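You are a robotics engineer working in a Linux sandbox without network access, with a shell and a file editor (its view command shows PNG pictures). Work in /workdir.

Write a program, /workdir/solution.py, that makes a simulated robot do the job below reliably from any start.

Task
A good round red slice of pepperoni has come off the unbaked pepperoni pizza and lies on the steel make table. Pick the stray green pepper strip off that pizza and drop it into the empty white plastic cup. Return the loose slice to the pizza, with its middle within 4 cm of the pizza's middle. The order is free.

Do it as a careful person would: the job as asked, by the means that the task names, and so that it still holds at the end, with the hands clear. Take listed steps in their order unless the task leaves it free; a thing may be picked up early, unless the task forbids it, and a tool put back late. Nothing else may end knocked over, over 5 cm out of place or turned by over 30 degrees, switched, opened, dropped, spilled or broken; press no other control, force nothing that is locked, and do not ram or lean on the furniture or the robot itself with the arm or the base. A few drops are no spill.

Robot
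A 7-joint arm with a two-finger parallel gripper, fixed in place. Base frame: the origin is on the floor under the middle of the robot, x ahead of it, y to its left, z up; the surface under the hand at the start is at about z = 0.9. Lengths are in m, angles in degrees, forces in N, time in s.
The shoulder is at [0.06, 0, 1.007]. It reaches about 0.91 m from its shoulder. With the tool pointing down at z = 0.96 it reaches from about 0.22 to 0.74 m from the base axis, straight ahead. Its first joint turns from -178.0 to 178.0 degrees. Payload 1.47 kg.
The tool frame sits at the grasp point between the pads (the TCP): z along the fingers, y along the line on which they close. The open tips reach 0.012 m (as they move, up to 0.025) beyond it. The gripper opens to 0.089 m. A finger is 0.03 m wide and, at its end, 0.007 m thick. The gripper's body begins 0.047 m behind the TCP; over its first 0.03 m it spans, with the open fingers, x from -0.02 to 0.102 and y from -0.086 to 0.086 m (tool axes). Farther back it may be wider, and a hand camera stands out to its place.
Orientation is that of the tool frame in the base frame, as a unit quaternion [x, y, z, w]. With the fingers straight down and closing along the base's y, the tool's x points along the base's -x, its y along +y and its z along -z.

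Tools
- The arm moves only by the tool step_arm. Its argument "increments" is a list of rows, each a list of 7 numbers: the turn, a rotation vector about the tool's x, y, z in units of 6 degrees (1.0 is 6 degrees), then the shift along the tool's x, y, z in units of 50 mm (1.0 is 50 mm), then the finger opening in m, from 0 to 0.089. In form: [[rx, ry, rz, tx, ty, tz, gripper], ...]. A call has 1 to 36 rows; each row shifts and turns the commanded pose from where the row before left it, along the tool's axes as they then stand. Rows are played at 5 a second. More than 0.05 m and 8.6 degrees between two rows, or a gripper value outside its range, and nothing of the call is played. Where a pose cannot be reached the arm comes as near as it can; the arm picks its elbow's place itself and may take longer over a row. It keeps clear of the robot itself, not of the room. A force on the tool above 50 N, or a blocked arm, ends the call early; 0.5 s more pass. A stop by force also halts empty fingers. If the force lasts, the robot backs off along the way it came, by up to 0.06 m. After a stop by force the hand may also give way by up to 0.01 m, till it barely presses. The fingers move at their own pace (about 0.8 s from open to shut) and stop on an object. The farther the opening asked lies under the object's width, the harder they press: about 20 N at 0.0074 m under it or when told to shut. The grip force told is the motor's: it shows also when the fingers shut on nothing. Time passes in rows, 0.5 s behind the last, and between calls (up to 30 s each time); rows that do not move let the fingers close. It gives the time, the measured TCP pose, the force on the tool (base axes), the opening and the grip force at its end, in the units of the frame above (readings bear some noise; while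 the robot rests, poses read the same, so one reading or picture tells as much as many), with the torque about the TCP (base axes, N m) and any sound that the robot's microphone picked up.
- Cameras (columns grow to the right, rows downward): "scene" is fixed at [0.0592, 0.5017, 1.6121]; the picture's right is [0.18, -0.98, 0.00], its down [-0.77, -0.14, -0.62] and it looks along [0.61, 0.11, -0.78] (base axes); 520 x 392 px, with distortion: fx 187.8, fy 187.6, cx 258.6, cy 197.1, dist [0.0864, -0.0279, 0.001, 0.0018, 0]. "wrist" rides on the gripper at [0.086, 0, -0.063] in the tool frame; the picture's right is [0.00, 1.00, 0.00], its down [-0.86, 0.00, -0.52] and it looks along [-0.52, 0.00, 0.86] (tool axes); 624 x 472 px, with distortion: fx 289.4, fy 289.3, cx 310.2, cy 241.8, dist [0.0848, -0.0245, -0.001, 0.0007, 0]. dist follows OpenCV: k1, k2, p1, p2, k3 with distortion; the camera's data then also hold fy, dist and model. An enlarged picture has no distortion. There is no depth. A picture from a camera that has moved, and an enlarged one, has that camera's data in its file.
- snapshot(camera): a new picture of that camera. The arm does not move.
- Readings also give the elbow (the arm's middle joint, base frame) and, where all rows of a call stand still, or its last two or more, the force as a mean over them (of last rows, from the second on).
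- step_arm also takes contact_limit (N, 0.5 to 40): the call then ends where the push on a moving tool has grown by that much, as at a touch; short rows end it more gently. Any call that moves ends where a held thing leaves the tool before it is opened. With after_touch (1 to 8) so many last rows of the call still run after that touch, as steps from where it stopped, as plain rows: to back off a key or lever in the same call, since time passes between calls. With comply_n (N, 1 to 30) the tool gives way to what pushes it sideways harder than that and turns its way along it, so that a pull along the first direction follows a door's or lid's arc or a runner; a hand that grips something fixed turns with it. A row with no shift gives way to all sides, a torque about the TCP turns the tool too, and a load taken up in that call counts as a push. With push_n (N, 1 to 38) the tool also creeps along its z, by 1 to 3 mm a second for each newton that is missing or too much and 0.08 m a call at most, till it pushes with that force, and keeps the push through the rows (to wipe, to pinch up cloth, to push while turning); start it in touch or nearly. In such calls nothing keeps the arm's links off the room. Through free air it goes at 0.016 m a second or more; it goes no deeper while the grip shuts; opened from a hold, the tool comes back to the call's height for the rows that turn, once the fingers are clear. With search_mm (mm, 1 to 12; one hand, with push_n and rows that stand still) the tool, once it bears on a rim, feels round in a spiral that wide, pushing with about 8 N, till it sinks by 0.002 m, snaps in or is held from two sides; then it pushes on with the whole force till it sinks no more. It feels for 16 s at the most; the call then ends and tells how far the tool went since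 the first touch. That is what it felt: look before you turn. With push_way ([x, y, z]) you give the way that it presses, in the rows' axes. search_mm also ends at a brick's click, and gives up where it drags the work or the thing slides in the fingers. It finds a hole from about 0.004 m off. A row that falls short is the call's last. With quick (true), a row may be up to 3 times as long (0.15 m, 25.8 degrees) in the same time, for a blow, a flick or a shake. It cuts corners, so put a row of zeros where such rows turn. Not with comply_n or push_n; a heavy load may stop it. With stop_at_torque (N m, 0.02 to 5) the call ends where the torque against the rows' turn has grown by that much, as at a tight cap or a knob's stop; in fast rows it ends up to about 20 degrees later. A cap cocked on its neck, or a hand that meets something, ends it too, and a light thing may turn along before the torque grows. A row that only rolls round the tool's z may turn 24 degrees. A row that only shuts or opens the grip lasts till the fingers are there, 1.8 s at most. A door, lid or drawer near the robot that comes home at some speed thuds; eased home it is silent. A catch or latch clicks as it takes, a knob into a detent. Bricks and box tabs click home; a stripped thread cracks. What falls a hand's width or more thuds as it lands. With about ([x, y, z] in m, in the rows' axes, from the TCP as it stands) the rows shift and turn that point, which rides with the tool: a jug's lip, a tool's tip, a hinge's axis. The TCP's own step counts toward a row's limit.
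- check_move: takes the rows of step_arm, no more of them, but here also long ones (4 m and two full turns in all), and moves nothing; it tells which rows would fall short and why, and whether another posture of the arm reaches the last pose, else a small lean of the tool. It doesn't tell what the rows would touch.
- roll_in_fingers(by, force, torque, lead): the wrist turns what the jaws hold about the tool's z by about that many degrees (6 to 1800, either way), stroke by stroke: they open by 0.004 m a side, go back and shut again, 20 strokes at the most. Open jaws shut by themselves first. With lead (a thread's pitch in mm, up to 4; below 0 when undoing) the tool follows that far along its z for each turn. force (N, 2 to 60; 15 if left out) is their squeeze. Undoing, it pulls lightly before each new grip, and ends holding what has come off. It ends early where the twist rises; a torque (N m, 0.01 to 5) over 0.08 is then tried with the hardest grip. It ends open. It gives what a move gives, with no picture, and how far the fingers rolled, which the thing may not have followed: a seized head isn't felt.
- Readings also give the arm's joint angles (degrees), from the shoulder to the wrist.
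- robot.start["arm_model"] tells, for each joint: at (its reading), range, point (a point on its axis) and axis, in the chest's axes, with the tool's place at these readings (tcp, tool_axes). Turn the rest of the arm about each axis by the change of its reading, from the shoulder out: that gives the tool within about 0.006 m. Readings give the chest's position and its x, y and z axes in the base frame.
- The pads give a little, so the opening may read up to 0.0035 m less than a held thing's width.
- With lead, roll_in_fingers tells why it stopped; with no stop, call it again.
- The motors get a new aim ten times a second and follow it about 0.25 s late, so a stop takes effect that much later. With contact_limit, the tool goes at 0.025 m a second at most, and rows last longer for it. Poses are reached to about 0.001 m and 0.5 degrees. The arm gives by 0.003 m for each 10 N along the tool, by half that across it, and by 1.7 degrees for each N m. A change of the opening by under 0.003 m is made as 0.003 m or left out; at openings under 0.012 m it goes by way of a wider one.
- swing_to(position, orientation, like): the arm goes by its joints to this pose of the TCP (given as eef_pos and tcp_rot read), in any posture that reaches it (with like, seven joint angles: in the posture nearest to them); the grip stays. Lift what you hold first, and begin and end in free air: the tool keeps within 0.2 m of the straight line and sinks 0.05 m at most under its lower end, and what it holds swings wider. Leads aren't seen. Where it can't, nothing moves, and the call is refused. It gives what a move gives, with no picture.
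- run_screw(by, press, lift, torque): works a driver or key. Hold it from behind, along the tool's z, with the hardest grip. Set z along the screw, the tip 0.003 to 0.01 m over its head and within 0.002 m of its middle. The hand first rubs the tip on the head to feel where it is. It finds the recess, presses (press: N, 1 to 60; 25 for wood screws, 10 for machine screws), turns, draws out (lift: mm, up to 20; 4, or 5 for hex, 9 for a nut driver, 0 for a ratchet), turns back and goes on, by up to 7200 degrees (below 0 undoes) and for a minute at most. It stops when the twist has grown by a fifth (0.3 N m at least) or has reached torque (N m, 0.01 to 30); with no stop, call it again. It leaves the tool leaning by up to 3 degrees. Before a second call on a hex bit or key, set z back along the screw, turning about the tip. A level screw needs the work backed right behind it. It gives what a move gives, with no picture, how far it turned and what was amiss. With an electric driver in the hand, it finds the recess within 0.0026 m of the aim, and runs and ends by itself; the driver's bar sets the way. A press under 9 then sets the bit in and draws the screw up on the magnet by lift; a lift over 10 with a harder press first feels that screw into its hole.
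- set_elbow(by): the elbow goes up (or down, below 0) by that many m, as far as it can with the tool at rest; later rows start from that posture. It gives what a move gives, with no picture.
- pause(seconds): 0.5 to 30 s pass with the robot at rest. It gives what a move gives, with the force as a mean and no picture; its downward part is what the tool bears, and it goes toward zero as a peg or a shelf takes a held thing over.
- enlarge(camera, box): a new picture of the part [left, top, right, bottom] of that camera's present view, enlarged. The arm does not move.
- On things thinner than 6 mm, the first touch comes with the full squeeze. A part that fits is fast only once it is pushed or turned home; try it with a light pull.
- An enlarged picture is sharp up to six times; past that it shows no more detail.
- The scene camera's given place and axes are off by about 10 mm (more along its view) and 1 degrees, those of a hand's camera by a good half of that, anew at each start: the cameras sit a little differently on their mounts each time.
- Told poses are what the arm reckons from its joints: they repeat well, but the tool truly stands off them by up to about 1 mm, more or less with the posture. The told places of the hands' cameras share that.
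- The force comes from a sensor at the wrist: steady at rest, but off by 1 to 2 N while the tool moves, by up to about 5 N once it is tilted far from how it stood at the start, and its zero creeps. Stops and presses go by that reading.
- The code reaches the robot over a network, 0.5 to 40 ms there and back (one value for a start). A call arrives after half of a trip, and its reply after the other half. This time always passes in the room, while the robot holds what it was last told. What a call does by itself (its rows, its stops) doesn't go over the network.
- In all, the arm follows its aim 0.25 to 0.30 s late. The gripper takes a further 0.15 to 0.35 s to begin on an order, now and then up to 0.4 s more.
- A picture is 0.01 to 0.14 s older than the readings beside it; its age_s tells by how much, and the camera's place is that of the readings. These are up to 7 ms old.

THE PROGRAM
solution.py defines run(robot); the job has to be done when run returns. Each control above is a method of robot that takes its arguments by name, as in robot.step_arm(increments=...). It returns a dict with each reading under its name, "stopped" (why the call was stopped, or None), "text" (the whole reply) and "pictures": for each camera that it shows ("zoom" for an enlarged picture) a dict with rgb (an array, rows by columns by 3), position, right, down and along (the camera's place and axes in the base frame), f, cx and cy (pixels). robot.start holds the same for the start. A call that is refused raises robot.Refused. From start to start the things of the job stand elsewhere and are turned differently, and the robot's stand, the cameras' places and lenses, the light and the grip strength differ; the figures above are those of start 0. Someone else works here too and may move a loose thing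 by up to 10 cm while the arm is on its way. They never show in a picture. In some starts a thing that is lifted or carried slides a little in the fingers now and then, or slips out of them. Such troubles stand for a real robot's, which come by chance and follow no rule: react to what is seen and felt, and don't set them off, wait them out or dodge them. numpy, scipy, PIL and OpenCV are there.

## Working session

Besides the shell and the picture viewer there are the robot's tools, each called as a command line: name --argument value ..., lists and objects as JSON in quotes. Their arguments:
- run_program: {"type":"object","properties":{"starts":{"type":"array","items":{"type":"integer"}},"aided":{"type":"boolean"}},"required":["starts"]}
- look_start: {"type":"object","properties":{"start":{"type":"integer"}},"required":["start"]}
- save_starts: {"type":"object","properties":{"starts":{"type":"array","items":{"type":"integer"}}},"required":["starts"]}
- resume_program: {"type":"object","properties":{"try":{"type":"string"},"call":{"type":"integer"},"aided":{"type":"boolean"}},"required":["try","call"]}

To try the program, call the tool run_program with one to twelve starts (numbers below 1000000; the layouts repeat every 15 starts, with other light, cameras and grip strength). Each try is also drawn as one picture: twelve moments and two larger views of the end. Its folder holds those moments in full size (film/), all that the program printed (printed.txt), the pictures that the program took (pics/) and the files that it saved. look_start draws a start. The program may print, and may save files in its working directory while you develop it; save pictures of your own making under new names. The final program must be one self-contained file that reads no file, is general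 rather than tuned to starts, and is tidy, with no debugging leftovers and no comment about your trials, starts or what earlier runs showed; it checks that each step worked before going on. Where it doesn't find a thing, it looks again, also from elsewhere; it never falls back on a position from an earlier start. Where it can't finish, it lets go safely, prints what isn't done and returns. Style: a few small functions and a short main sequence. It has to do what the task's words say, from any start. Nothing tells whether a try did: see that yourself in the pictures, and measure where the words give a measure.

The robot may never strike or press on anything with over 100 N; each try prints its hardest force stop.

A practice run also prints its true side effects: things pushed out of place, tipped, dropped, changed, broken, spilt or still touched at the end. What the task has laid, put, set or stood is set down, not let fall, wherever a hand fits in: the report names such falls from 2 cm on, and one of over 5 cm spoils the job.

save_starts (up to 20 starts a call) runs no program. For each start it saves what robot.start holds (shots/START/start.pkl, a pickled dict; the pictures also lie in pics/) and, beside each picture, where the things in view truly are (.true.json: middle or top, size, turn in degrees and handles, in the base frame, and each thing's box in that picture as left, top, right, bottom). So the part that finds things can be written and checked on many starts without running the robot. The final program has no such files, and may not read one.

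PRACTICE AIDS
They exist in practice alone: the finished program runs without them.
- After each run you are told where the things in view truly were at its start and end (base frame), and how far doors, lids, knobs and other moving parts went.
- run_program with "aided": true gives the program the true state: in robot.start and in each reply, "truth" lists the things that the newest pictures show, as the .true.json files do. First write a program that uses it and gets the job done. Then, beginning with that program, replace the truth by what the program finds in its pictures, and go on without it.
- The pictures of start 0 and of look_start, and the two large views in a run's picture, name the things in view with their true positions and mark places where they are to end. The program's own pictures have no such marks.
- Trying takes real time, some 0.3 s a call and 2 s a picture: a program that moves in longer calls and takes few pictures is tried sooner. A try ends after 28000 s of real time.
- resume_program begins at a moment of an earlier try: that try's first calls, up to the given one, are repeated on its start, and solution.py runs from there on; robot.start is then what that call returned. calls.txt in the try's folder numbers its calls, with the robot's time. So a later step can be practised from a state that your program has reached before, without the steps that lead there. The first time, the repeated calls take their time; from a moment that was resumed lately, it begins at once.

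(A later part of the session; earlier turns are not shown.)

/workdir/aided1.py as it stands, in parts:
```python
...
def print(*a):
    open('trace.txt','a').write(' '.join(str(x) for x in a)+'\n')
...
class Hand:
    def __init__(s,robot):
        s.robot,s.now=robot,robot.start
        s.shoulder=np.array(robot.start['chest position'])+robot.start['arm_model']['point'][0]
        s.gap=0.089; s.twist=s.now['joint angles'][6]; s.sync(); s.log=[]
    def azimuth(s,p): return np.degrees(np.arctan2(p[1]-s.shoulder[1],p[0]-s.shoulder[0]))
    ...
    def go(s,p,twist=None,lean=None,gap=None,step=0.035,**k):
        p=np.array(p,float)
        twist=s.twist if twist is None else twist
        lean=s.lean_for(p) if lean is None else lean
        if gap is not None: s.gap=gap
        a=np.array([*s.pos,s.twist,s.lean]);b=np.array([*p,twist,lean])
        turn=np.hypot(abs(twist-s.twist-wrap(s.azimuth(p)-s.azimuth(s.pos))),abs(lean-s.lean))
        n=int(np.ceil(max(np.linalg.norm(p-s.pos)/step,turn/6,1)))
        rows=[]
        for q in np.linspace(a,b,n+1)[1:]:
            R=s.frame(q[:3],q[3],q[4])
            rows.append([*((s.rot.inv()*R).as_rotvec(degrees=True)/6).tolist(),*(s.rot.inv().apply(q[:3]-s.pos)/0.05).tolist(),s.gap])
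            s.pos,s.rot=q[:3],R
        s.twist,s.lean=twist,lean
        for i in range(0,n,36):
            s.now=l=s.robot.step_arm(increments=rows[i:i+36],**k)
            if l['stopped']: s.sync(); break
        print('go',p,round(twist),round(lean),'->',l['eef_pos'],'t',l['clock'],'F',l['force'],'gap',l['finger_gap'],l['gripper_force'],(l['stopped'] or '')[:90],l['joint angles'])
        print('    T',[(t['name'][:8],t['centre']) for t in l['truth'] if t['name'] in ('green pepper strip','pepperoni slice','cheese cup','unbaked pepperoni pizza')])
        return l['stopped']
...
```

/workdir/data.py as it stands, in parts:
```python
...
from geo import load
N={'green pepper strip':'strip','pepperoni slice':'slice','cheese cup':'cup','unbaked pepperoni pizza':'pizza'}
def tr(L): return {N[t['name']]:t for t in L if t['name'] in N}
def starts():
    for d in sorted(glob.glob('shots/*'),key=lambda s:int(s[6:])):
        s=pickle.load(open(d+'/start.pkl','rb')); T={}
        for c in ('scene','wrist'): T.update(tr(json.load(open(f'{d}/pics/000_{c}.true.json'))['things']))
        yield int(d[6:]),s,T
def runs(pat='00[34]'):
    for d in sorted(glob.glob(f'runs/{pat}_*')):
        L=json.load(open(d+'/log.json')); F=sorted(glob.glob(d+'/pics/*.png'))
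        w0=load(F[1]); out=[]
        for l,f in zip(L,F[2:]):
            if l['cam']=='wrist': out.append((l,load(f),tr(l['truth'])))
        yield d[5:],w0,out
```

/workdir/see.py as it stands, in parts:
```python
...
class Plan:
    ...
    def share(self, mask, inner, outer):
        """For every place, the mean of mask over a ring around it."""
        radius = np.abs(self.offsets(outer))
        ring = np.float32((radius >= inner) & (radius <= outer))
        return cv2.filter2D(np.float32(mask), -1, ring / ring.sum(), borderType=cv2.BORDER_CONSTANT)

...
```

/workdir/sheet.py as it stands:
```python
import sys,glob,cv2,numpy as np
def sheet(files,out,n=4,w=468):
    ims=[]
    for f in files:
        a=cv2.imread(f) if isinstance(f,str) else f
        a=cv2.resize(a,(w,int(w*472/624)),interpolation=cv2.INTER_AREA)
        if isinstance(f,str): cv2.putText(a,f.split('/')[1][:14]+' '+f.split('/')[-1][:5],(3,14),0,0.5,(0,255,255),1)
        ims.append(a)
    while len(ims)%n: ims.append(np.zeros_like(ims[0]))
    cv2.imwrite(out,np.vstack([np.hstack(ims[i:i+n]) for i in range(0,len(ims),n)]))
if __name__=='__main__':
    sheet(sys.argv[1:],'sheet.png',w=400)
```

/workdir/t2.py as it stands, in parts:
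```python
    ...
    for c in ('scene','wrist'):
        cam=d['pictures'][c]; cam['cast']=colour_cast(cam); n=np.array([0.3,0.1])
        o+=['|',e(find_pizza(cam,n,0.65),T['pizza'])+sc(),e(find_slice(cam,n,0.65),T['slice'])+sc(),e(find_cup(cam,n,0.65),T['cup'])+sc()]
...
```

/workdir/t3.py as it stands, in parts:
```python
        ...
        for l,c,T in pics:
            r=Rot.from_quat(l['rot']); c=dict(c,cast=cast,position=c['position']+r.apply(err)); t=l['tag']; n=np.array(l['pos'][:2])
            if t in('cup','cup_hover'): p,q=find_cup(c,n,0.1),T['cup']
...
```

```bash
cd /workdir && cp solution.py exp_last.py && cat > solution.py <<'E'
"""Put the stray pepper strip into the cup, and the loose pepperoni slice back on the pizza."""
from collections import namedtuple
from itertools import product

import cv2
import numpy as np
from scipy import ndimage
from scipy.spatial.transform import Rotation as Rot

TABLE_Z = 0.9
PIZZA_R, PIZZA_TOP = 0.143, TABLE_Z + 0.015
CUP_R, CUP_TOP = 0.05, TABLE_Z + 0.09
SLICE_R = 0.022
CLEAR_Z = CUP_TOP + 0.04                        # fingertip height that clears the cup
VIEW_Z, VIEW_LEAN = TABLE_Z + 0.2, 31           # at this lean the hand camera looks straight down
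OPEN = 0.089
TIPS = np.array([0, 0, 0.024])                  # between the half-shut fingertips, in the tool frame
OPEN_TIP = np.array([0.012, 0.0475, 0.0125])    # the edge of an open fingertip that the hand camera sees
LIKELY, SURE = 0.38, 0.65                       # scores for a guess and for a confirmed find
TRIES = 14

Find = namedtuple("Find", "at score yaw", defaults=[1.0, 0.0])


class Stuck(Exception):
    """A step of the job cannot be done."""


def wrap(angle):
    return (angle + 180) % 360 - 180


def distance(a, b):
    return np.linalg.norm(np.asarray(a)[..., :2] - np.asarray(b)[:2], axis=-1)


def heading(origin, point):
    return np.degrees(np.arctan2(point[1] - origin[1], point[0] - origin[0]))


def above(point, z):
    return np.array([point[0], point[1], z])


# ---------------------------------------------------------------- cameras

def axes(cam):
    return np.array([cam["right"], cam["down"], cam["along"]], float)


def project(cam, points):
    """Pixel columns and rows of points in the base frame."""
    x, y, depth = np.moveaxis((points - cam["position"]) @ axes(cam).T, -1, 0)
    x, y = x / np.maximum(depth, 1e-3), y / np.maximum(depth, 1e-3)
    k1, k2, p1, p2, _ = cam["dist"]
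    r2 = x * x + y * y
    bend = 1 + k1 * r2 + k2 * r2 * r2
    u = cam["cx"] + cam["f"] * (x * bend + 2 * p1 * x * y + p2 * (r2 + 2 * x * x))
    v = cam["cy"] + cam["fy"] * (y * bend + 2 * p2 * x * y + p1 * (r2 + 2 * y * y))
    return np.where(r2 < 3, u, -9), v


def sight_line(cam, u, v):
    """The unit direction in which a pixel looks."""
    lens = np.array([[cam["f"], 0, cam["cx"]], [0, cam["fy"], cam["cy"]], [0, 0, 1]])
    ray = np.append(cv2.undistortPoints(np.float32([[[u, v]]]), lens, np.array(cam["dist"], float)), 1)
    return ray @ axes(cam) / np.linalg.norm(ray)


def log_colour(cam):
    return np.log(cv2.GaussianBlur(cam["rgb"].astype(np.float32), (0, 0), 0.8) + 8)


def colour_cast(cam):
    """The tint that a camera gives to grey things."""
    logs = log_colour(cam).reshape(-1, 3)
    tints = (logs - logs[:, 1:2])[(logs[:, 1] > 4) & (logs[:, 1] < 5.4)]
    cast = np.zeros(3, np.float32)
    for spread in (0.3, 0.15, 0.08):
        near = np.abs(tints - cast).max(axis=1) < spread
        if near.any():
            cast = np.median(tints[near], axis=0)
    return cast


def mount_error(cam, tcp, rot):
    """How far the hand camera is off its told place (tool axes), from where it sees the open fingertips."""
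    dark = cv2.GaussianBlur(cam["rgb"], (0, 0), 1).max(axis=2) < 45
    labels = ndimage.label(ndimage.binary_opening(dark, np.ones((7, 7))))[0]
    across, offsets = [], []
    for side in (-1, 1):
        tip = tcp + rot.apply(OPEN_TIP * [1, side, 1])
        left, top = np.int32(project(cam, tip)) - [65, 45]
        window = labels[top:top + 115, left:left + 130]
        finger = window == np.bincount(window.ravel(), minlength=2)[1:].argmax() + 1
        row = finger[:-4].any(axis=1).argmax()
        columns = np.flatnonzero(finger[row + 4])
        if row == 0 or not 15 < len(columns) < 45:
            return None
        ray = sight_line(cam, left + columns.mean(), top + row)
        across.append(np.eye(3) - np.outer(ray, ray))
        offsets.append(across[-1] @ (tip - cam["position"]))
    error = np.linalg.solve(sum(across), sum(offsets))
    misfit = np.linalg.norm(across[0] @ error - offsets[0])
    return rot.inv().apply(error) if misfit < 0.003 and np.linalg.norm(error) < 0.03 else None


class Plan:
    """A picture redrawn as a square map of the level plane at height z, sorted by colour."""

    def __init__(self, cam, centre, half, z):
        self.res = max(0.001, half / 250)
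        steps = np.arange(-round(half / self.res), round(half / self.res) + 1) * self.res
        self.xy = np.stack(np.meshgrid(centre[0] + steps, centre[1] + steps, indexing="ij"), axis=-1)
        u, v = np.float32(project(cam, np.dstack([self.xy, np.full(self.xy.shape[:2], z)])))
        logs = cv2.remap(log_colour(cam) - cam["cast"], u, v, cv2.INTER_LINEAR, borderMode=cv2.BORDER_REPLICATE)
        rows, columns = cam["rgb"].shape[:2]
        self.inside = (u >= 0) & (u < columns - 1) & (v >= 0) & (v < rows - 1)
        self.light = logs[..., 1]
        r, b = logs[..., 0] - self.light, logs[..., 2] - self.light
        self.greenness = -(r + b) / 2
        self.lit = self.inside & (logs.max(axis=2) > 3.85)
        self.red = self.inside & (r + 0.6 * b > 0.2) & (self.lit | (r > 0.35))
        self.green = self.inside & (r < -0.17) & (b < -0.15)
        self.dough = self.lit & (b < -0.09) & (r > -0.06) & (r < 0.6) & ~self.red
        self.grey = self.lit & (np.abs(r) < 0.15) & (np.abs(b) < 0.15)

    def offsets(self, radius):
        """A square kernel's cells as complex offsets from its middle."""
        steps = np.arange(-int(radius / self.res) - 1, int(radius / self.res) + 2) * self.res
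        return steps[:, None] + 1j * steps

    def share(self, mask, inner, outer):
        """For every place, the mean of mask over a ring around it."""
        radius = np.abs(self.offsets(outer))
        ring = (radius >= inner) & (radius <= outer)
        return correlate(mask, ring / ring.sum())

    def sign(self, mask):
        """1 where mask holds, -1 where something else shows, 0 where nothing is seen."""
        return np.float32(mask) - (self.lit & ~mask)

    def peak(self, score, near, span, z):
        """The best-scoring place within span of near, if it scores well enough."""
        score = score * (distance(self.xy, near) < span)
        best = np.unravel_index(score.argmax(), score.shape)
        if score[best] < LIKELY:
            return None
        summit = (score > score[best] - 0.01) & (distance(self.xy, self.xy[best]) < 0.01)
        return Find(above(self.xy[summit].mean(axis=0), z), score[best])


def correlate(image, kernel):
    return cv2.filter2D(np.float32(image), -1, np.float32(kernel), borderType=cv2.BORDER_CONSTANT)


# ---------------------------------------------------------------- finding things

def find_pizza(cam, near, span):
    """A disc of dough of the pizza's size with red on it."""
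    plan = Plan(cam, near, span + PIZZA_R + 0.03, PIZZA_TOP)
    food = plan.sign(plan.dough | plan.red)
    outline = plan.share(food, PIZZA_R - 0.025, PIZZA_R) - plan.share(food, PIZZA_R, PIZZA_R + 0.025)
    seen, red, dough = (plan.share(mask, 0, 0.12) for mask in (plan.lit, plan.red, plan.dough))
    topped = (red > 0.1 * seen) & (dough > 0.4 * seen) & (red + dough > 0.85 * seen) & (seen > 0.4)
    return plan.peak(0.6 * outline * topped, near, span, PIZZA_TOP)


def find_cup(cam, near, span):
    """A white circular rim at the cup's height with no filling in it."""
    plan = Plan(cam, near, span + CUP_R + 0.02, CUP_TOP)
    light = cv2.GaussianBlur(plan.light, (0, 0), 1)
    slope = np.gradient(light, axis=0) + 1j * np.gradient(light, axis=1)
    edges = slope ** 2 / (np.abs(slope) ** 2 + (8 * plan.res) ** 2) * plan.inside
    offsets = plan.offsets(CUP_R + 0.006)
    ring = np.exp(-((np.abs(offsets) - CUP_R + 0.001) / 0.002) ** 2)
    ring = ring / ring.sum() * np.exp(2j * np.angle(offsets))
    rim = correlate(edges.real, ring.real) + correlate(edges.imag, ring.imag)
    white = plan.share(plan.grey, CUP_R - 0.006, CUP_R - 0.001)
    filled = plan.share(plan.lit & ~plan.grey & ~plan.green, 0, CUP_R - 0.004)
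    return plan.peak(rim / np.maximum(white, 0.7) * (white > 0.5) * (filled < 0.15), near, span, CUP_TOP)


def find_slice(cam, near, span):
    """A red disc of the slice's size that lies on the steel."""
    plan = Plan(cam, near, span + 0.05, TABLE_Z + 0.003)
    red, dough = (plan.share(mask, SLICE_R + 0.01, SLICE_R + 0.025) for mask in (plan.red, plan.dough))
    disc = plan.share(plan.sign(plan.red), 0, SLICE_R)
    return plan.peak(disc * (red < 0.1) * (dough < 0.45), near, span, TABLE_Z)


def find_strip(cam, near, span):
    """A thin green thing of the strip's length, with its direction and the height of what it lies on."""
    plan = Plan(cam, near, span + 0.04, min(near[2], PIZZA_TOP) + 0.004)
    labels, count = ndimage.label(ndimage.binary_opening(plan.green, np.ones((3, 3))))
    found = []
    for label in range(1, count + 1):
        cells = np.float32(plan.xy[labels == label])
        centre, size, angle = cv2.minAreaRect(cells)
        thickness = len(cells) * plan.res ** 2 / max(size)
        if 0.04 < max(size) < 0.075 and min(size) < 0.028 and thickness < 0.013 and distance(centre, near) < span:
            on_pizza = (plan.dough | plan.red)[distance(plan.xy, centre) < 0.03].mean() > 0.35
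            found.append(Find(above(centre, PIZZA_TOP if on_pizza else TABLE_Z), yaw=angle + 90 * (size[1] > size[0])))
    return min(found, key=lambda strip: distance(strip.at, near), default=None)


def strip_in_cup(cam, cup):
    plan = Plan(cam, cup, CUP_R, TABLE_Z + 0.008)
    floor = cv2.GaussianBlur(plan.greenness, (0, 0), 1.5)[distance(plan.xy, cup) < CUP_R - 0.008]
    return np.percentile(floor, 98) - np.median(floor) > 0.1


class Toppings:
    """The pattern of the pizza's own pepperoni: it tells the pizza's middle in a close view, and a slice added to it."""

    def __init__(self, cam, centre):
        plan, pattern = self.chart(cam, centre)
        self.pattern = pattern * (distance(plan.xy, centre) < PIZZA_R)
        self.centre = centre

    @staticmethod
    def chart(cam, centre):
        plan = Plan(cam, centre, 0.2, PIZZA_TOP + 0.002)
        return plan, np.float32(plan.red - 0.3 * plan.dough)

    def match(self, cam, span):
        """The map of a picture, the pattern laid on it where it fits best, and the pizza's middle if it does fit."""
        plan, image = self.chart(cam, self.centre)
        middle, allowed = len(image) // 2, distance(plan.xy, self.centre) < span

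        def fit(angle):
            turned = cv2.warpAffine(self.pattern, cv2.getRotationMatrix2D((middle, middle), angle, 1), image.shape)
            return correlate(image, turned) * allowed, turned

        score, turned = max(map(fit, range(-44, 45, 2)), key=lambda result: result[0].max())
        best = np.unravel_index(score.argmax(), score.shape)
        known = ndimage.shift(turned, np.subtract(best, middle), order=0)
        likeness = score[best] / (np.linalg.norm(known[plan.lit]) * np.linalg.norm(image[known != 0]) + 1e-6)
        self.likeness = likeness
        return plan, known, above(plan.xy[best], PIZZA_TOP) if likeness > SURE else None

    def find_slice(self, cam, near, span):
        """A red disc on the pizza that is no part of the pattern."""
        plan, known, centre = self.match(cam, 0.02)
        if centre is None:
            return None
        added = plan.share(ndimage.binary_opening(plan.red & (known < 0.3), iterations=2), 0, SLICE_R)
        disc = plan.share(plan.sign(plan.red), 0, SLICE_R)
        self.added = added
        return plan.peak((disc + added) / 2 * (added > 0.15), near, span, PIZZA_TOP)


# ---------------------------------------------------------------- the hand

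class Hand:
    """Steers the fingertips by place, twist about the fingers, and lean away from the shoulder."""

    def __init__(self, robot):
        self.robot, self.now = robot, robot.start
        self.shoulder = np.add(self.now["chest position"], self.now["arm_model"]["point"][0])
        self.gap, self.twist = OPEN, self.now["joint angles"][6]
        self.sync()
        self.home = self.pos
        self.casts = {name: colour_cast(cam) for name, cam in self.now["pictures"].items()}
        self.mount_errors = []
        self.first_views = [self.calibrated(self.now, name) for name in self.casts]
        self.view = None

    def frame(self, place, twist, lean):
        upright = Rot.from_euler("ZYX", [heading(self.shoulder, place), -lean, 180], degrees=True)
        return upright * Rot.from_euler("z", twist, degrees=True)

    def sync(self):
        """Take the measured pose as the commanded one."""
        self.rot = Rot.from_quat(self.now["tcp_rot"])
        self.pos = self.now["eef_pos"] + self.rot.apply(TIPS)
        fingers = (self.frame(self.pos, 0, 0).inv() * self.rot).apply([0, 0, 1])
        self.lean = np.degrees(np.arctan2(fingers[0], fingers[2]))
        turn = self.frame(self.pos, self.twist, self.lean).inv() * self.rot
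        self.twist += turn.as_rotvec(degrees=True)[2]

    def least_lean(self, place):
        """The lean that keeps the wrist within the arm's reach."""
        leans = np.radians(np.arange(61))
        out = distance(place, self.shoulder) - 0.271 * np.sin(leans) - 0.076 * np.cos(leans)
        up = place[2] - self.shoulder[2] + 0.271 * np.cos(leans) - 0.076 * np.sin(leans)
        return np.maximum(np.hypot(out, up), 0.62).argmin()

    def rows_to(self, goal, twist, lean, step):
        """Rows for a straight move; the commanded pose follows them."""
        swing = wrap(heading(self.shoulder, goal) - heading(self.shoulder, self.pos))
        turn = np.hypot(twist - self.twist - swing, lean - self.lean)
        count = int(np.ceil(max(np.linalg.norm(goal - self.pos) / step, turn / 6, 1)))
        rows = []
        for pose in np.linspace([*self.pos, self.twist, self.lean], [*goal, twist, lean], count + 1)[1:]:
            rot = self.frame(pose[:3], *pose[3:])
            shift = self.rot.inv().apply(pose[:3] - rot.apply(TIPS) - self.pos) + TIPS
            rows.append(np.r_[(self.rot.inv() * rot).as_rotvec(degrees=True) / 6, shift / 0.05, self.gap].tolist())
            self.pos, self.rot, self.twist, self.lean = pose[:3], rot, pose[3], pose[4]
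        return rows

    def play(self, rows, **limits):
        """Run rows, and tell why they stopped, if they did."""
        for first in range(0, len(rows), 36):
            self.now = self.robot.step_arm(increments=rows[first:first + 36], **limits)
            if self.now["stopped"]:
                self.sync()
                break
        return self.now["stopped"]

    def go(self, goal, twist=None, lean=None, step=0.035, **limits):
        """Move straight to goal; False if something stops the hand or it loses what it holds."""
        twist = self.twist if twist is None else twist
        lean = self.least_lean(goal) if lean is None else lean
        for _ in range(TRIES):
            stop = self.play(self.rows_to(goal, twist, lean, step), **limits)
            if not (stop and "left the tool" in stop and self.holding()):
                break
        return not stop

    def rise(self, by, step=0.035):
        return self.go(self.pos + [0, 0, by], lean=self.lean, step=step)

    def travel(self, goal, twist=0, lean=None):
        """Go to a place up in the air, rising clear of the cup first."""
        risen = self.pos[2] > CLEAR_Z - 0.005 or self.go(above(self.pos, CLEAR_Z))
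        return risen and self.go(goal, twist, lean)

    def touch(self, surface):
        """Sink gently onto a surface expected at this height; True if the fingertips meet it."""
        near, past = above(self.pos, surface + 0.004), above(self.pos, surface - 0.006)
        return not (self.go(near, contact_limit=3) and self.go(past, step=0.0005, contact_limit=2))

    def grip(self, gap):
        if gap != self.gap:
            self.gap = gap
            self.play([[0, 0, 0, 0, 0, 0, gap]])

    def holding(self):
        return self.gap < 2 * SLICE_R and self.now["gripper_force"] > 0.3

    def calibrated(self, reply, camera):
        """A picture with its colour cast, and with the hand camera's place put right."""
        cam = dict(reply["pictures"][camera], cast=self.casts[camera])
        if camera == "wrist":
            rot = Rot.from_quat(self.now["tcp_rot"])
            error = mount_error(cam, self.now["eef_pos"], rot) if self.gap == OPEN else None
            if error is not None:
                self.mount_errors.append(error)
            if self.mount_errors:
                cam["position"] = cam["position"] + rot.apply(np.median(self.mount_errors, axis=0))
        return cam

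    def look(self, camera="wrist"):
        self.view = self.calibrated(self.robot.snapshot(camera=camera), camera)
        return self.view

    def look_down(self, place):
        """A picture from straight above a place, or from as near to that as the arm reaches."""
        reach = distance(place, self.shoulder)
        stand = self.shoulder + (place - self.shoulder) * np.clip(reach - 0.03, 0.34, 0.745) / reach
        self.travel(above(stand, VIEW_Z), lean=VIEW_LEAN)
        if not self.holding():
            self.grip(OPEN)
        return self.look()

    def surveys(self):
        """Sets of wide views: the first ones, then new ones with the hand turned this way and that."""
        yield self.first_views
        for twist in (0, 120, -120):
            self.travel(self.home, twist)
            yield [self.look("scene"), self.look("wrist")]


# ---------------------------------------------------------------- the job

def guesses(hand, find, around, hints):
    yield from hints
    for views in hand.surveys():
        found = filter(None, (find(cam, around, 0.65) for cam in views))
        for guess in sorted(found, key=lambda thing: -thing.score):
            if distance(guess.at, hand.shoulder) < 0.88:
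                yield guess.at


def seek(hand, name, find, around, *hints):
    """Look down on one likely place after another until the thing is seen right under the camera."""
    for guess in guesses(hand, find, around, hints):
        for _ in range(3):
            seen = find(hand.look_down(guess), guess, 0.2)
            if seen is None:
                break
            if distance(seen.at, guess) > 0.04:
                guess = seen.at
            elif seen.score > SURE:
                return seen
            else:
                break
    raise Stuck(f"the {name} was not found")


def clearance(hand, route, twist, cup):
    """The least room between the low hand and the cup along a route, counted up to what is enough."""
    room = 0.015
    for start, end in zip(route, route[1:]):
        for place in np.linspace(start, end, 12):
            offset = hand.frame(place, twist, 0).inv().apply(cup - place)[:2]
            room = min(room, distance(offset, np.clip(offset, [-0.04, -0.08], [0.105, 0.08])) - CUP_R)
    return room // 0.005


def straddle(hand, find, thing, twist, gap):
    """Stand the fingertips down on both sides of a flat thing, after a close look that it is still there."""
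    if not hand.travel(above(thing.at, CLEAR_Z), twist):
        return False
    hand.grip(gap)
    if not hand.go(thing.at + [0, 0, 0.02], contact_limit=5):
        return False
    seen = find(hand.look(), thing.at, 0.02)
    if seen is None or abs(wrap(2 * (seen.yaw - thing.yaw))) > 50:
        return False
    return hand.go(above(seen.at, hand.pos[2])) and hand.touch(thing.at[2])


def set_down(hand):
    """Lay what the fingers hold on whatever is under them, and open them a little."""
    if hand.holding():
        if not hand.touch(PIZZA_TOP):
            hand.touch(TABLE_Z)
        hand.rise(0.001)
    hand.grip(min(hand.gap + 0.016, OPEN))


def pick_strip(hand, strip, cup):
    along = wrap(heading(hand.shoulder, strip.at) - strip.yaw)
    twists = [twist for twist in sorted([along, wrap(along + 180)], key=abs) if abs(twist) <= 160]
    twist = max(twists, key=lambda twist: clearance(hand, [strip.at] * 2, twist, cup))
    if not straddle(hand, find_strip, strip, twist, 0.036):
        return False
    hand.rise(0.0015)
    hand.grip(0.0133)
    if hand.now["gripper_force"] < 3:
        hand.grip(0.005)
    return hand.rise(0.02, step=0.01) and hand.holding()


def drop_strip(hand, cup):
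    """Carry the strip over the cup, see that the cup is still there, and open the fingers inside it."""
    for _ in range(TRIES):
        if not (hand.travel(above(cup, CLEAR_Z)) and hand.holding()):
            return
        seen = find_cup(hand.look(), cup, 0.03)
        if seen and seen.score > 0.5:
            depth = np.interp(hand.lean, [0, 30], [0.04, 0.015])
            hand.go(above(seen.at, CLEAR_Z))
            hand.go(above(seen.at, CUP_TOP - depth), lean=hand.lean, contact_limit=3)
            hand.grip(0.025)
            return
        cup = seek(hand, "cup", find_cup, cup, cup).at
    raise Stuck("the hand did not get over the cup")


def bin_strip(hand, pizza, cup):
    """Get the strip into the cup, and tell where the cup then stands."""
    hints = [pizza]
    for _ in range(TRIES):
        strip = seek(hand, "pepper strip", find_strip, pizza, *hints)
        hints = [strip.at, pizza]
        if pick_strip(hand, strip, cup):
            drop_strip(hand, cup)
            hints = [hand.pos, (hand.pos + strip.at) / 2] + hints
            cup = seek(hand, "cup", find_cup, pizza, cup).at
            if strip_in_cup(hand.view, cup):
                return cup
    raise Stuck("the pepper strip could not be kept in the fingers")


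def plan_carry(hand, start, pizza, cup):
    """A low route for the slice, straight or round the far side of the cup, and a twist that spares the cup."""
    aside = np.cross(pizza - start, [0, 0, 1])
    aside *= 0.17 * np.sign(aside @ (cup - hand.shoulder)) / np.linalg.norm(aside)
    routes = [[above(place, PIZZA_TOP + 0.012) for place in (start, pizza)],
              [above(place, PIZZA_TOP + 0.027) for place in (start, cup + aside, pizza)]]
    upright = hand.least_lean(start) == 0
    facing = heading(hand.shoulder, start) - heading(start, pizza) if upright else 0
    twists = sorted(range(-160, 161, 10), key=lambda twist: abs(wrap(twist - facing)))
    return max(product(routes, twists), key=lambda choice: clearance(hand, *choice, cup))


def carry_slice(hand, route, toppings):
    """Pinch the slice lightly by its edges and take it to the pizza's middle, as long as it stays in the fingers."""
    hand.grip(2 * SLICE_R - 0.004)
    if not (hand.rise(route[0][2] - hand.pos[2], step=0.005) and hand.holding()):
        return
    for place in route[1:]:
        if not (hand.go(place, step=0.02) and hand.holding()):
            return
    centre = toppings.match(hand.look(), 0.13)[2]
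    if centre is not None and distance(centre, hand.pos) > 0.006:
        hand.go(above(centre, hand.pos[2]), step=0.02)


def return_slice(hand, pizza, cup):
    """Get the loose slice to the middle of the pizza."""
    toppings, hints = None, []
    for _ in range(TRIES):
        pizza = seek(hand, "pizza", find_pizza, pizza, pizza).at
        toppings = toppings or Toppings(hand.view, pizza)
        toppings.centre = pizza
        find = toppings.find_slice
        loose = find(hand.view, pizza, PIZZA_R + 0.005)
        if loose and distance(loose.at, pizza) < 0.028:
            return
        if loose is None:
            find = find_slice
            loose = seek(hand, "loose slice", find, pizza, *hints)
        route, twist = plan_carry(hand, loose.at, pizza, cup)
        if straddle(hand, find, loose, twist, 2 * SLICE_R + 0.008):
            carry_slice(hand, route, toppings)
            set_down(hand)
        hints = [hand.pos, loose.at]
    raise Stuck("the slice could not be kept in the fingers")


def let_go(hand):
    """Put down anything still held, and lift the hand clear."""
    if hand.holding() and hand.pos[2] > CUP_TOP - 0.045:
        hand.travel(above(hand.home, CLEAR_Z))
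    set_down(hand)
    hand.travel(above(hand.pos, VIEW_Z), hand.twist)


def attempt(hand, aim, step, *places):
    """Run a step; if it cannot be finished, say so and let go safely."""
    try:
        return step(hand, *places)
    except (Stuck, hand.robot.Refused) as trouble:
        print(f"Not done: {aim} ({trouble}).")
        let_go(hand)
        return None


def locate(hand):
    pizza = seek(hand, "pizza", find_pizza, hand.home).at
    return pizza, seek(hand, "cup", find_cup, pizza).at


def run(robot):
    hand = Hand(robot)
    places = attempt(hand, "neither the strip nor the slice was moved", locate)
    if places:
        pizza, cup = places
        moved = attempt(hand, "the pepper strip is not in the cup", bin_strip, pizza, cup)
        attempt(hand, "the slice is not in the middle of the pizza", return_slice, pizza, cup if moved is None else moved)
E
cat > t4.py <<'E'
import time,sys
from solution import *; from data import *
np.set_printoptions(precision=1,suppress=True,linewidth=220)
def e(p,t): return '      --     ' if p is None else '%3.0f,%3.0f(%.2f)'%(*((p.at[:2]-np.array(t['centre'][:2]))*1000),p.score)
print('starts: pizza, slice, cup, strip per camera')
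for s,d,T in starts():
    o=[]
    for c in ('scene','wrist'):
        cam=d['pictures'][c]; cam['cast']=colour_cast(cam); n=np.array(d['eef_pos']); p=np.array(T['pizza']['centre'])
        o+=['|',e(find_pizza(cam,n,0.65),T['pizza']),e(find_slice(cam,p,0.65),T['slice']),e(find_cup(cam,p,0.65),T['cup']),e(find_strip(cam,p,0.65),T['strip'])]
    print(s,*o)
for name,w0,pics in runs():
    cast=colour_cast(w0); E=[]
    for l,c,T in pics:
        c['cast']=cast
        if l['gap']>0.088: E.append(mount_error(c,np.array(l['pos']),Rot.from_quat(l['rot'])))
    G=np.array([x for x in E if x is not None]); err=np.median(G,axis=0)
    o=[]; TT={}
    for l,c,T in pics:
        TT.update(T); T=TT
        c['position']=c['position']+Rot.from_quat(l['rot']).apply(err); t=l['tag']; n=np.array(l['pos'])
        if t=='pizza':
            p=find_pizza(c,n,0.2); o.append('pz'+e(p,T['pizza'])); top=Toppings(c,p.at); o.append('st'+e(find_strip(c,p.at,0.2),T['strip']))
        if t in('cup','cup_hover'): o.append(t[:5]+e(find_cup(c,n,0.2),T['cup']))
        if t in('slice_over','strip_low'):
            t0=time.time(); m=top.match(c,0.13)[2]; o.append(t[:7]+e(None if m is None else Find(m,top.likeness),T['pizza']))
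        if t in('placed','end'):
            f=top.find_slice(c,top.centre,0.148); o.append(t[:3]+e(f,T['slice'])+'a%.2f l%.2f'%(top.added.max(),top.likeness))
    print(name[4:],len(G),len(E),*o)
print(time.time()-t0)
E
python3 t4.py
```

```text
starts: pizza, slice, cup, strip per camera
0 |  -1,-10(1.00)  10,-17(1.00)  19, -9(0.66)       --      |  -2,-11(0.67)  -1, -6(1.00)   3, -4(0.76)       --     
1 |  -3,-13(1.12)  -4,-19(1.00)   1,-16(0.80)       --      |  -3,  4(1.09)  -1,  3(1.00)   6,  5(0.76)       --     
2 |   6, 19(0.83)   5, 20(1.00)  10, 14(0.73)       --      |   2,  3(0.61)  -0,  6(1.00)   9, -1(0.55)       --     
3 |   1, -0(1.02)   1, -4(1.00)   8, -6(0.75)       --      |       --        0, -2(0.98)  11,  2(0.73)       --     
4 |  14, -3(0.98)   7, -1(1.00)  12, -2(0.89)       --      |   1, -2(0.82)   2,  6(1.00)   6,  4(0.81)       --     
5 | -24,-10(1.01) -31, -5(0.93) -30,-10(0.87)       --      |  -1, -1(0.78)  -3,  4(1.00)   3,  4(0.83)       --     
6 |  -6, 12(0.98)  -8, 23(0.98)  -7, 20(0.73)       --      |       --      -11,-10(1.00) -91,-26(0.46)       --     
7 |  12, 27(0.62)   8, 23(1.00)  14, 23(0.79)       --      |  -3,-10(0.73)  -1, -6(1.00)   3, -8(0.77)       --     
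8 |   2, 12(0.83)   1, 20(1.00)   1, 22(0.75)       --      |  -2, -2(0.54)   2, -3(1.00)  15,  0(0.69)       --     
9 |   9, -9(1.00)   2,-19(1.00) -593,190(0.74)       --      |  -0,  4(1.01)   4,  1(1.00)  16,  7(0.72)       --     
10 |   8,  2(1.07)  14,  7(1.00)  18,  9(0.69)       --      |       --       -9,  1(1.00) 134,-80(0.58)       --     
11 |   4, -3(0.95)   6, -0(1.00)  10, -2(0.83)       --      |       --       -8, -9(1.00)  -6, -8(0.83)       --     
12 |   2, -1(1.11)   4, -8(1.00)  12,-11(0.68)       --      |   7, -1(0.51)   7,  2(1.00)  16,  1(0.73)       --     
13 |  -2, -2(1.07)   1,  0(0.74)   4,  3(1.04)       --      |   7, -1(0.55)   6, -2(1.00)  15,  6(0.58)       --     
14 |  -4, 10(1.13)  -6,  9(0.94)   2,  8(0.84)       --      |  -1, -8(1.09)  -3, -2(1.00)   3, -4(0.82)       --     
15 |  -3, 14(1.03)  -2,  1(1.00)   8,  9(0.75)       --      |  13,  3(0.85)  20, -3(1.00)  41,  4(0.56)       --     
16 |  -8,-19(0.86)  -5,-29(1.00)  85,169(0.57)       --      |  -8,-10(0.44)  -8, -2(1.00)  -7, -5(0.67)       --     
17 |  12,  4(1.07)   8,  6(1.00)  13,  4(0.89)       --      |  -1,  1(1.12)  -9, -1(1.00)   0, -2(0.83)       --     
18 |       --       15, 36(1.00) -806,-10(0.79)       --      |   1, -5(0.63)   0, -2(1.00) 145,-106(0.61)       --     
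19 |  16,  1(0.72)  12, -1(1.00)  13, -0(0.81)       --      |   2, -6(0.99)  -5,  2(0.97)   0,  4(0.84)       --     
start0 6 6 pz -2,  0(0.88) st -3,  2(1.00) cup -1,  1(0.85) strip_l -1, -3(0.88) cup_h -3, -4(0.65) cup_h -2, -4(0.65) slice_o  1,  0(0.81) pla  0,  2(0.91)a0.88 l0.88 end -3, -1(0.91)a0.88 l0.92
start1 7 7 pz -2,  0(0.83) st -2,  0(1.00) cup -2,  1(0.86) strip_l -0, -2(0.92) cup_h -3, -4(0.63) slice_o -0,  1(0.90) pla      --     a0.00 l0.94 end      --     a0.85 l0.99
start10 6 7 pz  1,  0(0.83) st -1,  1(1.00) cup  2,  1(0.87) strip_l -0, -3(0.87) cup_h -1, -2(0.69) slice_o  2,  0(0.78) pla  1,  2(0.89)a0.87 l0.86 end -0, -1(0.89)a0.87 l0.91
start11 6 7 pz  6,  1(0.74) st  0,  1(1.00) cup -1, -5(0.87) strip_l  4, -2(0.85) cup_h -0, -2(0.59) slice_o  8,  1(0.72) pla -0, -2(0.89)a0.94 l0.84 end  1, -1(0.90)a0.88 l0.92
start13 6 7 pz  3, -2(0.86) st -0, -1(1.00) cup  2, -0(0.88) strip_l  3, -2(0.90) cup_h -0, -5(0.60) slice_o  0,  1(0.84) pla -2,  3(0.91)a0.88 l0.86 end  0, -2(0.90)a0.87 l0.92
start16 7 7 pz  1, -1(0.79) st -1,  2(1.00) cup  0,  3(0.88) strip_l -0, -2(0.88) cup_h -2, -3(0.67) slice_o -0,  1(0.80) pla  0,  2(0.91)a0.87 l0.86 end -1,  0(0.91)a0.88 l0.91
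start2 7 7 pz  0, -3(0.79) st -1, -1(1.00) cup  1,  1(0.84) strip_l  1, -3(0.92) cup_h -2,  1(0.62) slice_o  0,  0(0.82) pla -1,  3(0.91)a0.87 l0.85 end  0, -3(0.90)a0.88 l0.92
start3 6 7 pz  4, -1(0.81) st -1,  0(1.00) cup  1,  0(0.87) strip_l  3, -2(0.87) cup_h -1,  2(0.64) slice_o  2, -0(0.78) pla  0,  1(0.90)a0.87 l0.86 end  0, -1(0.90)a0.87 l0.91
start4 7 7 pz  1, -1(0.91) st -0,  0(1.00) cup  2,  1(0.89) strip_l  0, -3(0.88) cup_h -2, -4(0.95) slice_o  4, -1(0.83) pla      --     a0.00 l0.92 end      --     a0.50 l0.99
start6 5 7 pz  2,  3(0.79) st -2,  3(1.00) cup  1,  1(0.84) strip_l  3,  0(0.87) cup_h -0, -3(0.67) slice_o  4,  3(0.81) pla -1,  2(0.90)a0.88 l0.86 end -1,  0(0.89)a0.87 l0.92
start7 7 7 pz  2, -2(0.83) st -1,  1(1.00) cup -0,  1(0.88) strip_l  2, -3(0.86) cup_h -1, -6(0.64) slice_o  3,  0(0.82) pla      --     a0.07 l0.93 end      --     a0.82 l0.98
1.7677114009857178
```

run_program --starts '[0,4,11]'

```text
start 0: the program ran to its end; ended at 84 s after 46 calls; force stops 0; side effects: none; picture: runs/012_start0/film.png
truly, at the start (base frame, m): green pepper strip middle [0.301, 0.428, 0.916], turned -51.0 degrees; cheese cup middle [0.653, 0.349, 0.945], turned 40.0 degrees; pepperoni slice middle [0.488, 0.194, 0.901], turned 86.0 degrees; unbaked pepperoni pizza middle [0.305, 0.503, 0.909], turned 20.0 degrees; pizza screen middle [0.305, 0.503, 0.902], turned -45.0 degrees
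truly, at the end (base frame, m): cheese cup middle [0.653, 0.349, 0.945], turned 40.0 degrees; pepperoni slice middle [0.301, 0.504, 0.916], turned 125.0 degrees; unbaked pepperoni pizza middle [0.304, 0.502, 0.909], turned 19.0 degrees; pizza screen middle [0.305, 0.503, 0.902], turned -45.0 degrees; make table right drawer middle [0.361, 0.361, 0.764], slid to 0.0 (shut 0.0, open 0.343); infrared thermometer middle [0.614, 0.581, 0.916], turned 155.0 degrees; infrared thermometer button middle [0.623, 0.6, 0.935], slid to -0.0 (shut 0.0, open 0.002)
truly, parts that move: make table right drawer slides from 0 (shut) to 343 (open) mm: 0 at the start, 0 to 0 on the way, 0 at the end; infrared thermometer button slides from 0 (shut) to 2 (open) mm: -0 at the start, -0 to -0 on the way, -0 at the end; takeaway wing box lid turns from 0 (shut) to 150 (open) degrees: -0 at the start, -0 to -0 on the way, -0 at the end; ticket printer lid turns from 0 (shut) to 88 (open) degrees: -0 at the start, -0 to -0 on the way, -0 at the end

start 4: the program ran to its end; ended at 128 s after 68 calls; force stops 0; side effects: none; picture: runs/012_start4/film.png
truly, at the start (base frame, m): green pepper strip middle [0.263, 0.461, 0.916], turned -51.0 degrees; cheese cup middle [0.551, 0.292, 0.945], turned 12.0 degrees; pepperoni slice middle [0.524, 0.145, 0.901], turned 23.0 degrees; unbaked pepperoni pizza middle [0.266, 0.535, 0.909], turned 20.0 degrees; pizza screen middle [0.266, 0.535, 0.902], turned -45.0 degrees; make table right drawer middle [0.326, 0.397, 0.764], slid to 0.0 (shut 0.0, open 0.343); infrared thermometer middle [0.576, 0.613, 0.916], turned 155.0 degrees; infrared thermometer button middle [0.585, 0.632, 0.935], slid to -0.0 (shut 0.0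, open 0.002)
truly, at the end (base frame, m): green pepper strip middle [0.545, 0.299, 0.908], turned -167.0 degrees; cheese cup middle [0.551, 0.292, 0.945], turned 12.0 degrees; pepperoni slice middle [0.265, 0.534, 0.916], turned 75.0 degrees; unbaked pepperoni pizza middle [0.265, 0.534, 0.909], turned 19.0 degrees; pizza screen middle [0.266, 0.535, 0.902], turned -45.0 degrees; infrared thermometer middle [0.576, 0.613, 0.916], turned 155.0 degrees; infrared thermometer button middle [0.585, 0.632, 0.935], slid to -0.0 (shut 0.0, open 0.002)
truly, parts that move: make table right drawer slides from 0 (shut) to 343 (open) mm: 0 at the start, 0 to 0 on the way, 0 at the end; infrared thermometer button slides from 0 (shut) to 2 (open) mm: -0 at the start, -0 to -0 on the way, -0 at the end; takeaway wing box lid turns from 0 (shut) to 150 (open) degrees: -0 at the start, -0 to -0 on the way, -0 at the end; ticket print button slides from 0 (shut) to 2 (open) mm: -0 at the start, -0 to -0 on the way, -0 at the end

start 11: the program ran to its end; ended at 119 s after 69 calls; force stops 0; side effects: none; picture: runs/012_start11/film.png
truly, at the start (base frame, m): green pepper strip middle [0.167, 0.365, 0.916], turned -51.0 degrees; cheese cup middle [0.396, 0.273, 0.945], turned -152.0 degrees; pepperoni slice middle [0.525, 0.165, 0.901], turned -160.0 degrees; unbaked pepperoni pizza middle [0.17, 0.439, 0.909], turned 20.0 degrees; takeaway wing box lid middle [0.65, -0.015, 0.958], turned to -0.0 degrees (shut 0.0, open 150.0); takeaway wing box middle [0.651, -0.014, 0.92], turned -45.0 degrees
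truly, at the end (base frame, m): cheese cup middle [0.396, 0.273, 0.945], turned -152.0 degrees; pepperoni slice middle [0.175, 0.442, 0.916], turned -84.0 degrees; unbaked pepperoni pizza middle [0.17, 0.439, 0.909], turned 19.0 degrees; pizza screen middle [0.17, 0.439, 0.902], turned -45.0 degrees; infrared thermometer middle [0.48, 0.517, 0.916], turned 155.0 degrees; infrared thermometer button middle [0.489, 0.536, 0.935], slid to -0.0 (shut 0.0, open 0.002)
truly, parts that move: takeaway wing box lid turns from 0 (shut) to 150 (open) degrees: -0 at the start, -0 to -0 on the way, -0 at the end; make table right drawer slides from 0 (shut) to 343 (open) mm: 0 at the start, 0 to 0 on the way, 0 at the end; infrared thermometer button slides from 0 (shut) to 2 (open) mm: -0 at the start, -0 to -0 on the way, -0 at the end; ticket printer lid turns from 0 (shut) to 88 (open) degrees: -0 at the start, -0 to -0 on the way, -0 at the end; make table left drawer slides from 0 (shut) to 343 (open) mm: 0 at the start, 0 to 0 on the way, 0 at the end
```

View /workdir/runs/012_start11/film.png

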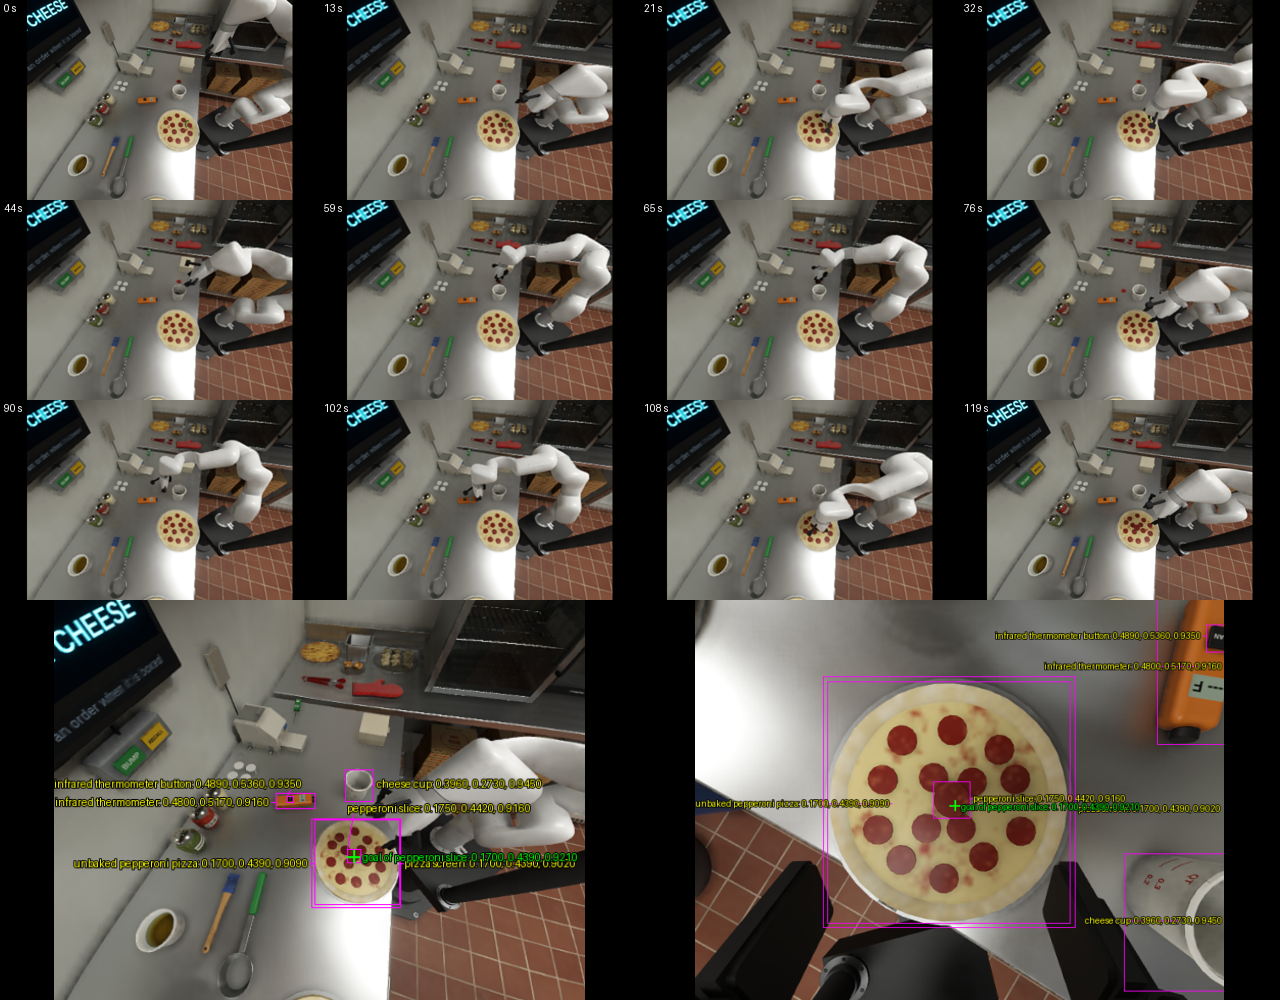

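```bash
cd /workdir && cut -c1-200 runs/012_start11/calls.txt; cat runs/012_*/printed.txt; python3 sheet.py runs/012_start11/pics/*wrist.png
```

```text
1 4.9 s step_arm
2 4.9 s snapshot
3 7.4 s step_arm
4 7.4 s snapshot
5 10.6 s step_arm
6 10.6 s snapshot
7 12.7 s step_arm
8 12.7 s snapshot
9 15.5 s step_arm
10 17.1 s step_arm
11 21.5 s step_arm
12 21.5 s snapshot
13 22.3 s step_arm
14 23.5 s step_arm
15 26.6 s step_arm
16 27.4 s step_arm
17 29.3 s step_arm
18 30.4 s step_arm
19 31.6 s step_arm
20 35.2 s step_arm
21 35.2 s snapshot
22 36.0 s step_arm
23 38.2 s step_arm
24 39.6 s step_arm
25 40.5 s step_arm
26 42.3 s step_arm
27 43.9 s step_arm
28 43.9 s snapshot
29 46.4 s step_arm
30 46.4 s snapshot
31 50.8 s step_arm
32 50.8 s snapshot
33 52.9 s step_arm
34 54.5 s step_arm
35 59.4 s step_arm
36 59.5 s snapshot
37 60.2 s step_arm
38 61.5 s step_arm
39 65.0 s step_arm
40 66.1 s step_arm
41 68.5 s step_arm
42 71.4 s step_arm
43 72.5 s step_arm
44 73.9 s step_arm
45 76.4 s step_arm
46 77.8 s step_arm
47 77.8 s snapshot
48 81.3 s step_arm
49 81.3 s snapshot
50 83.6 s step_arm
51 85.0 s step_arm
52 89.9 s step_arm
53 90.0 s snapshot
54 91.5 s step_arm
55 92.8 s step_arm
56 96.5 s step_arm
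57 98.3 s step_arm
58 100.7 s step_arm
59 102.4 s step_arm
60 106.0 s step_arm
61 106.0 s snapshot
62 108.1 s step_arm
63 111.1 s step_arm
64 111.8 s step_arm
65 113.0 s step_arm
66 114.5 s step_arm
67 117.5 s step_arm
68 118.8 s step_arm
69 118.9 s snapshot
```

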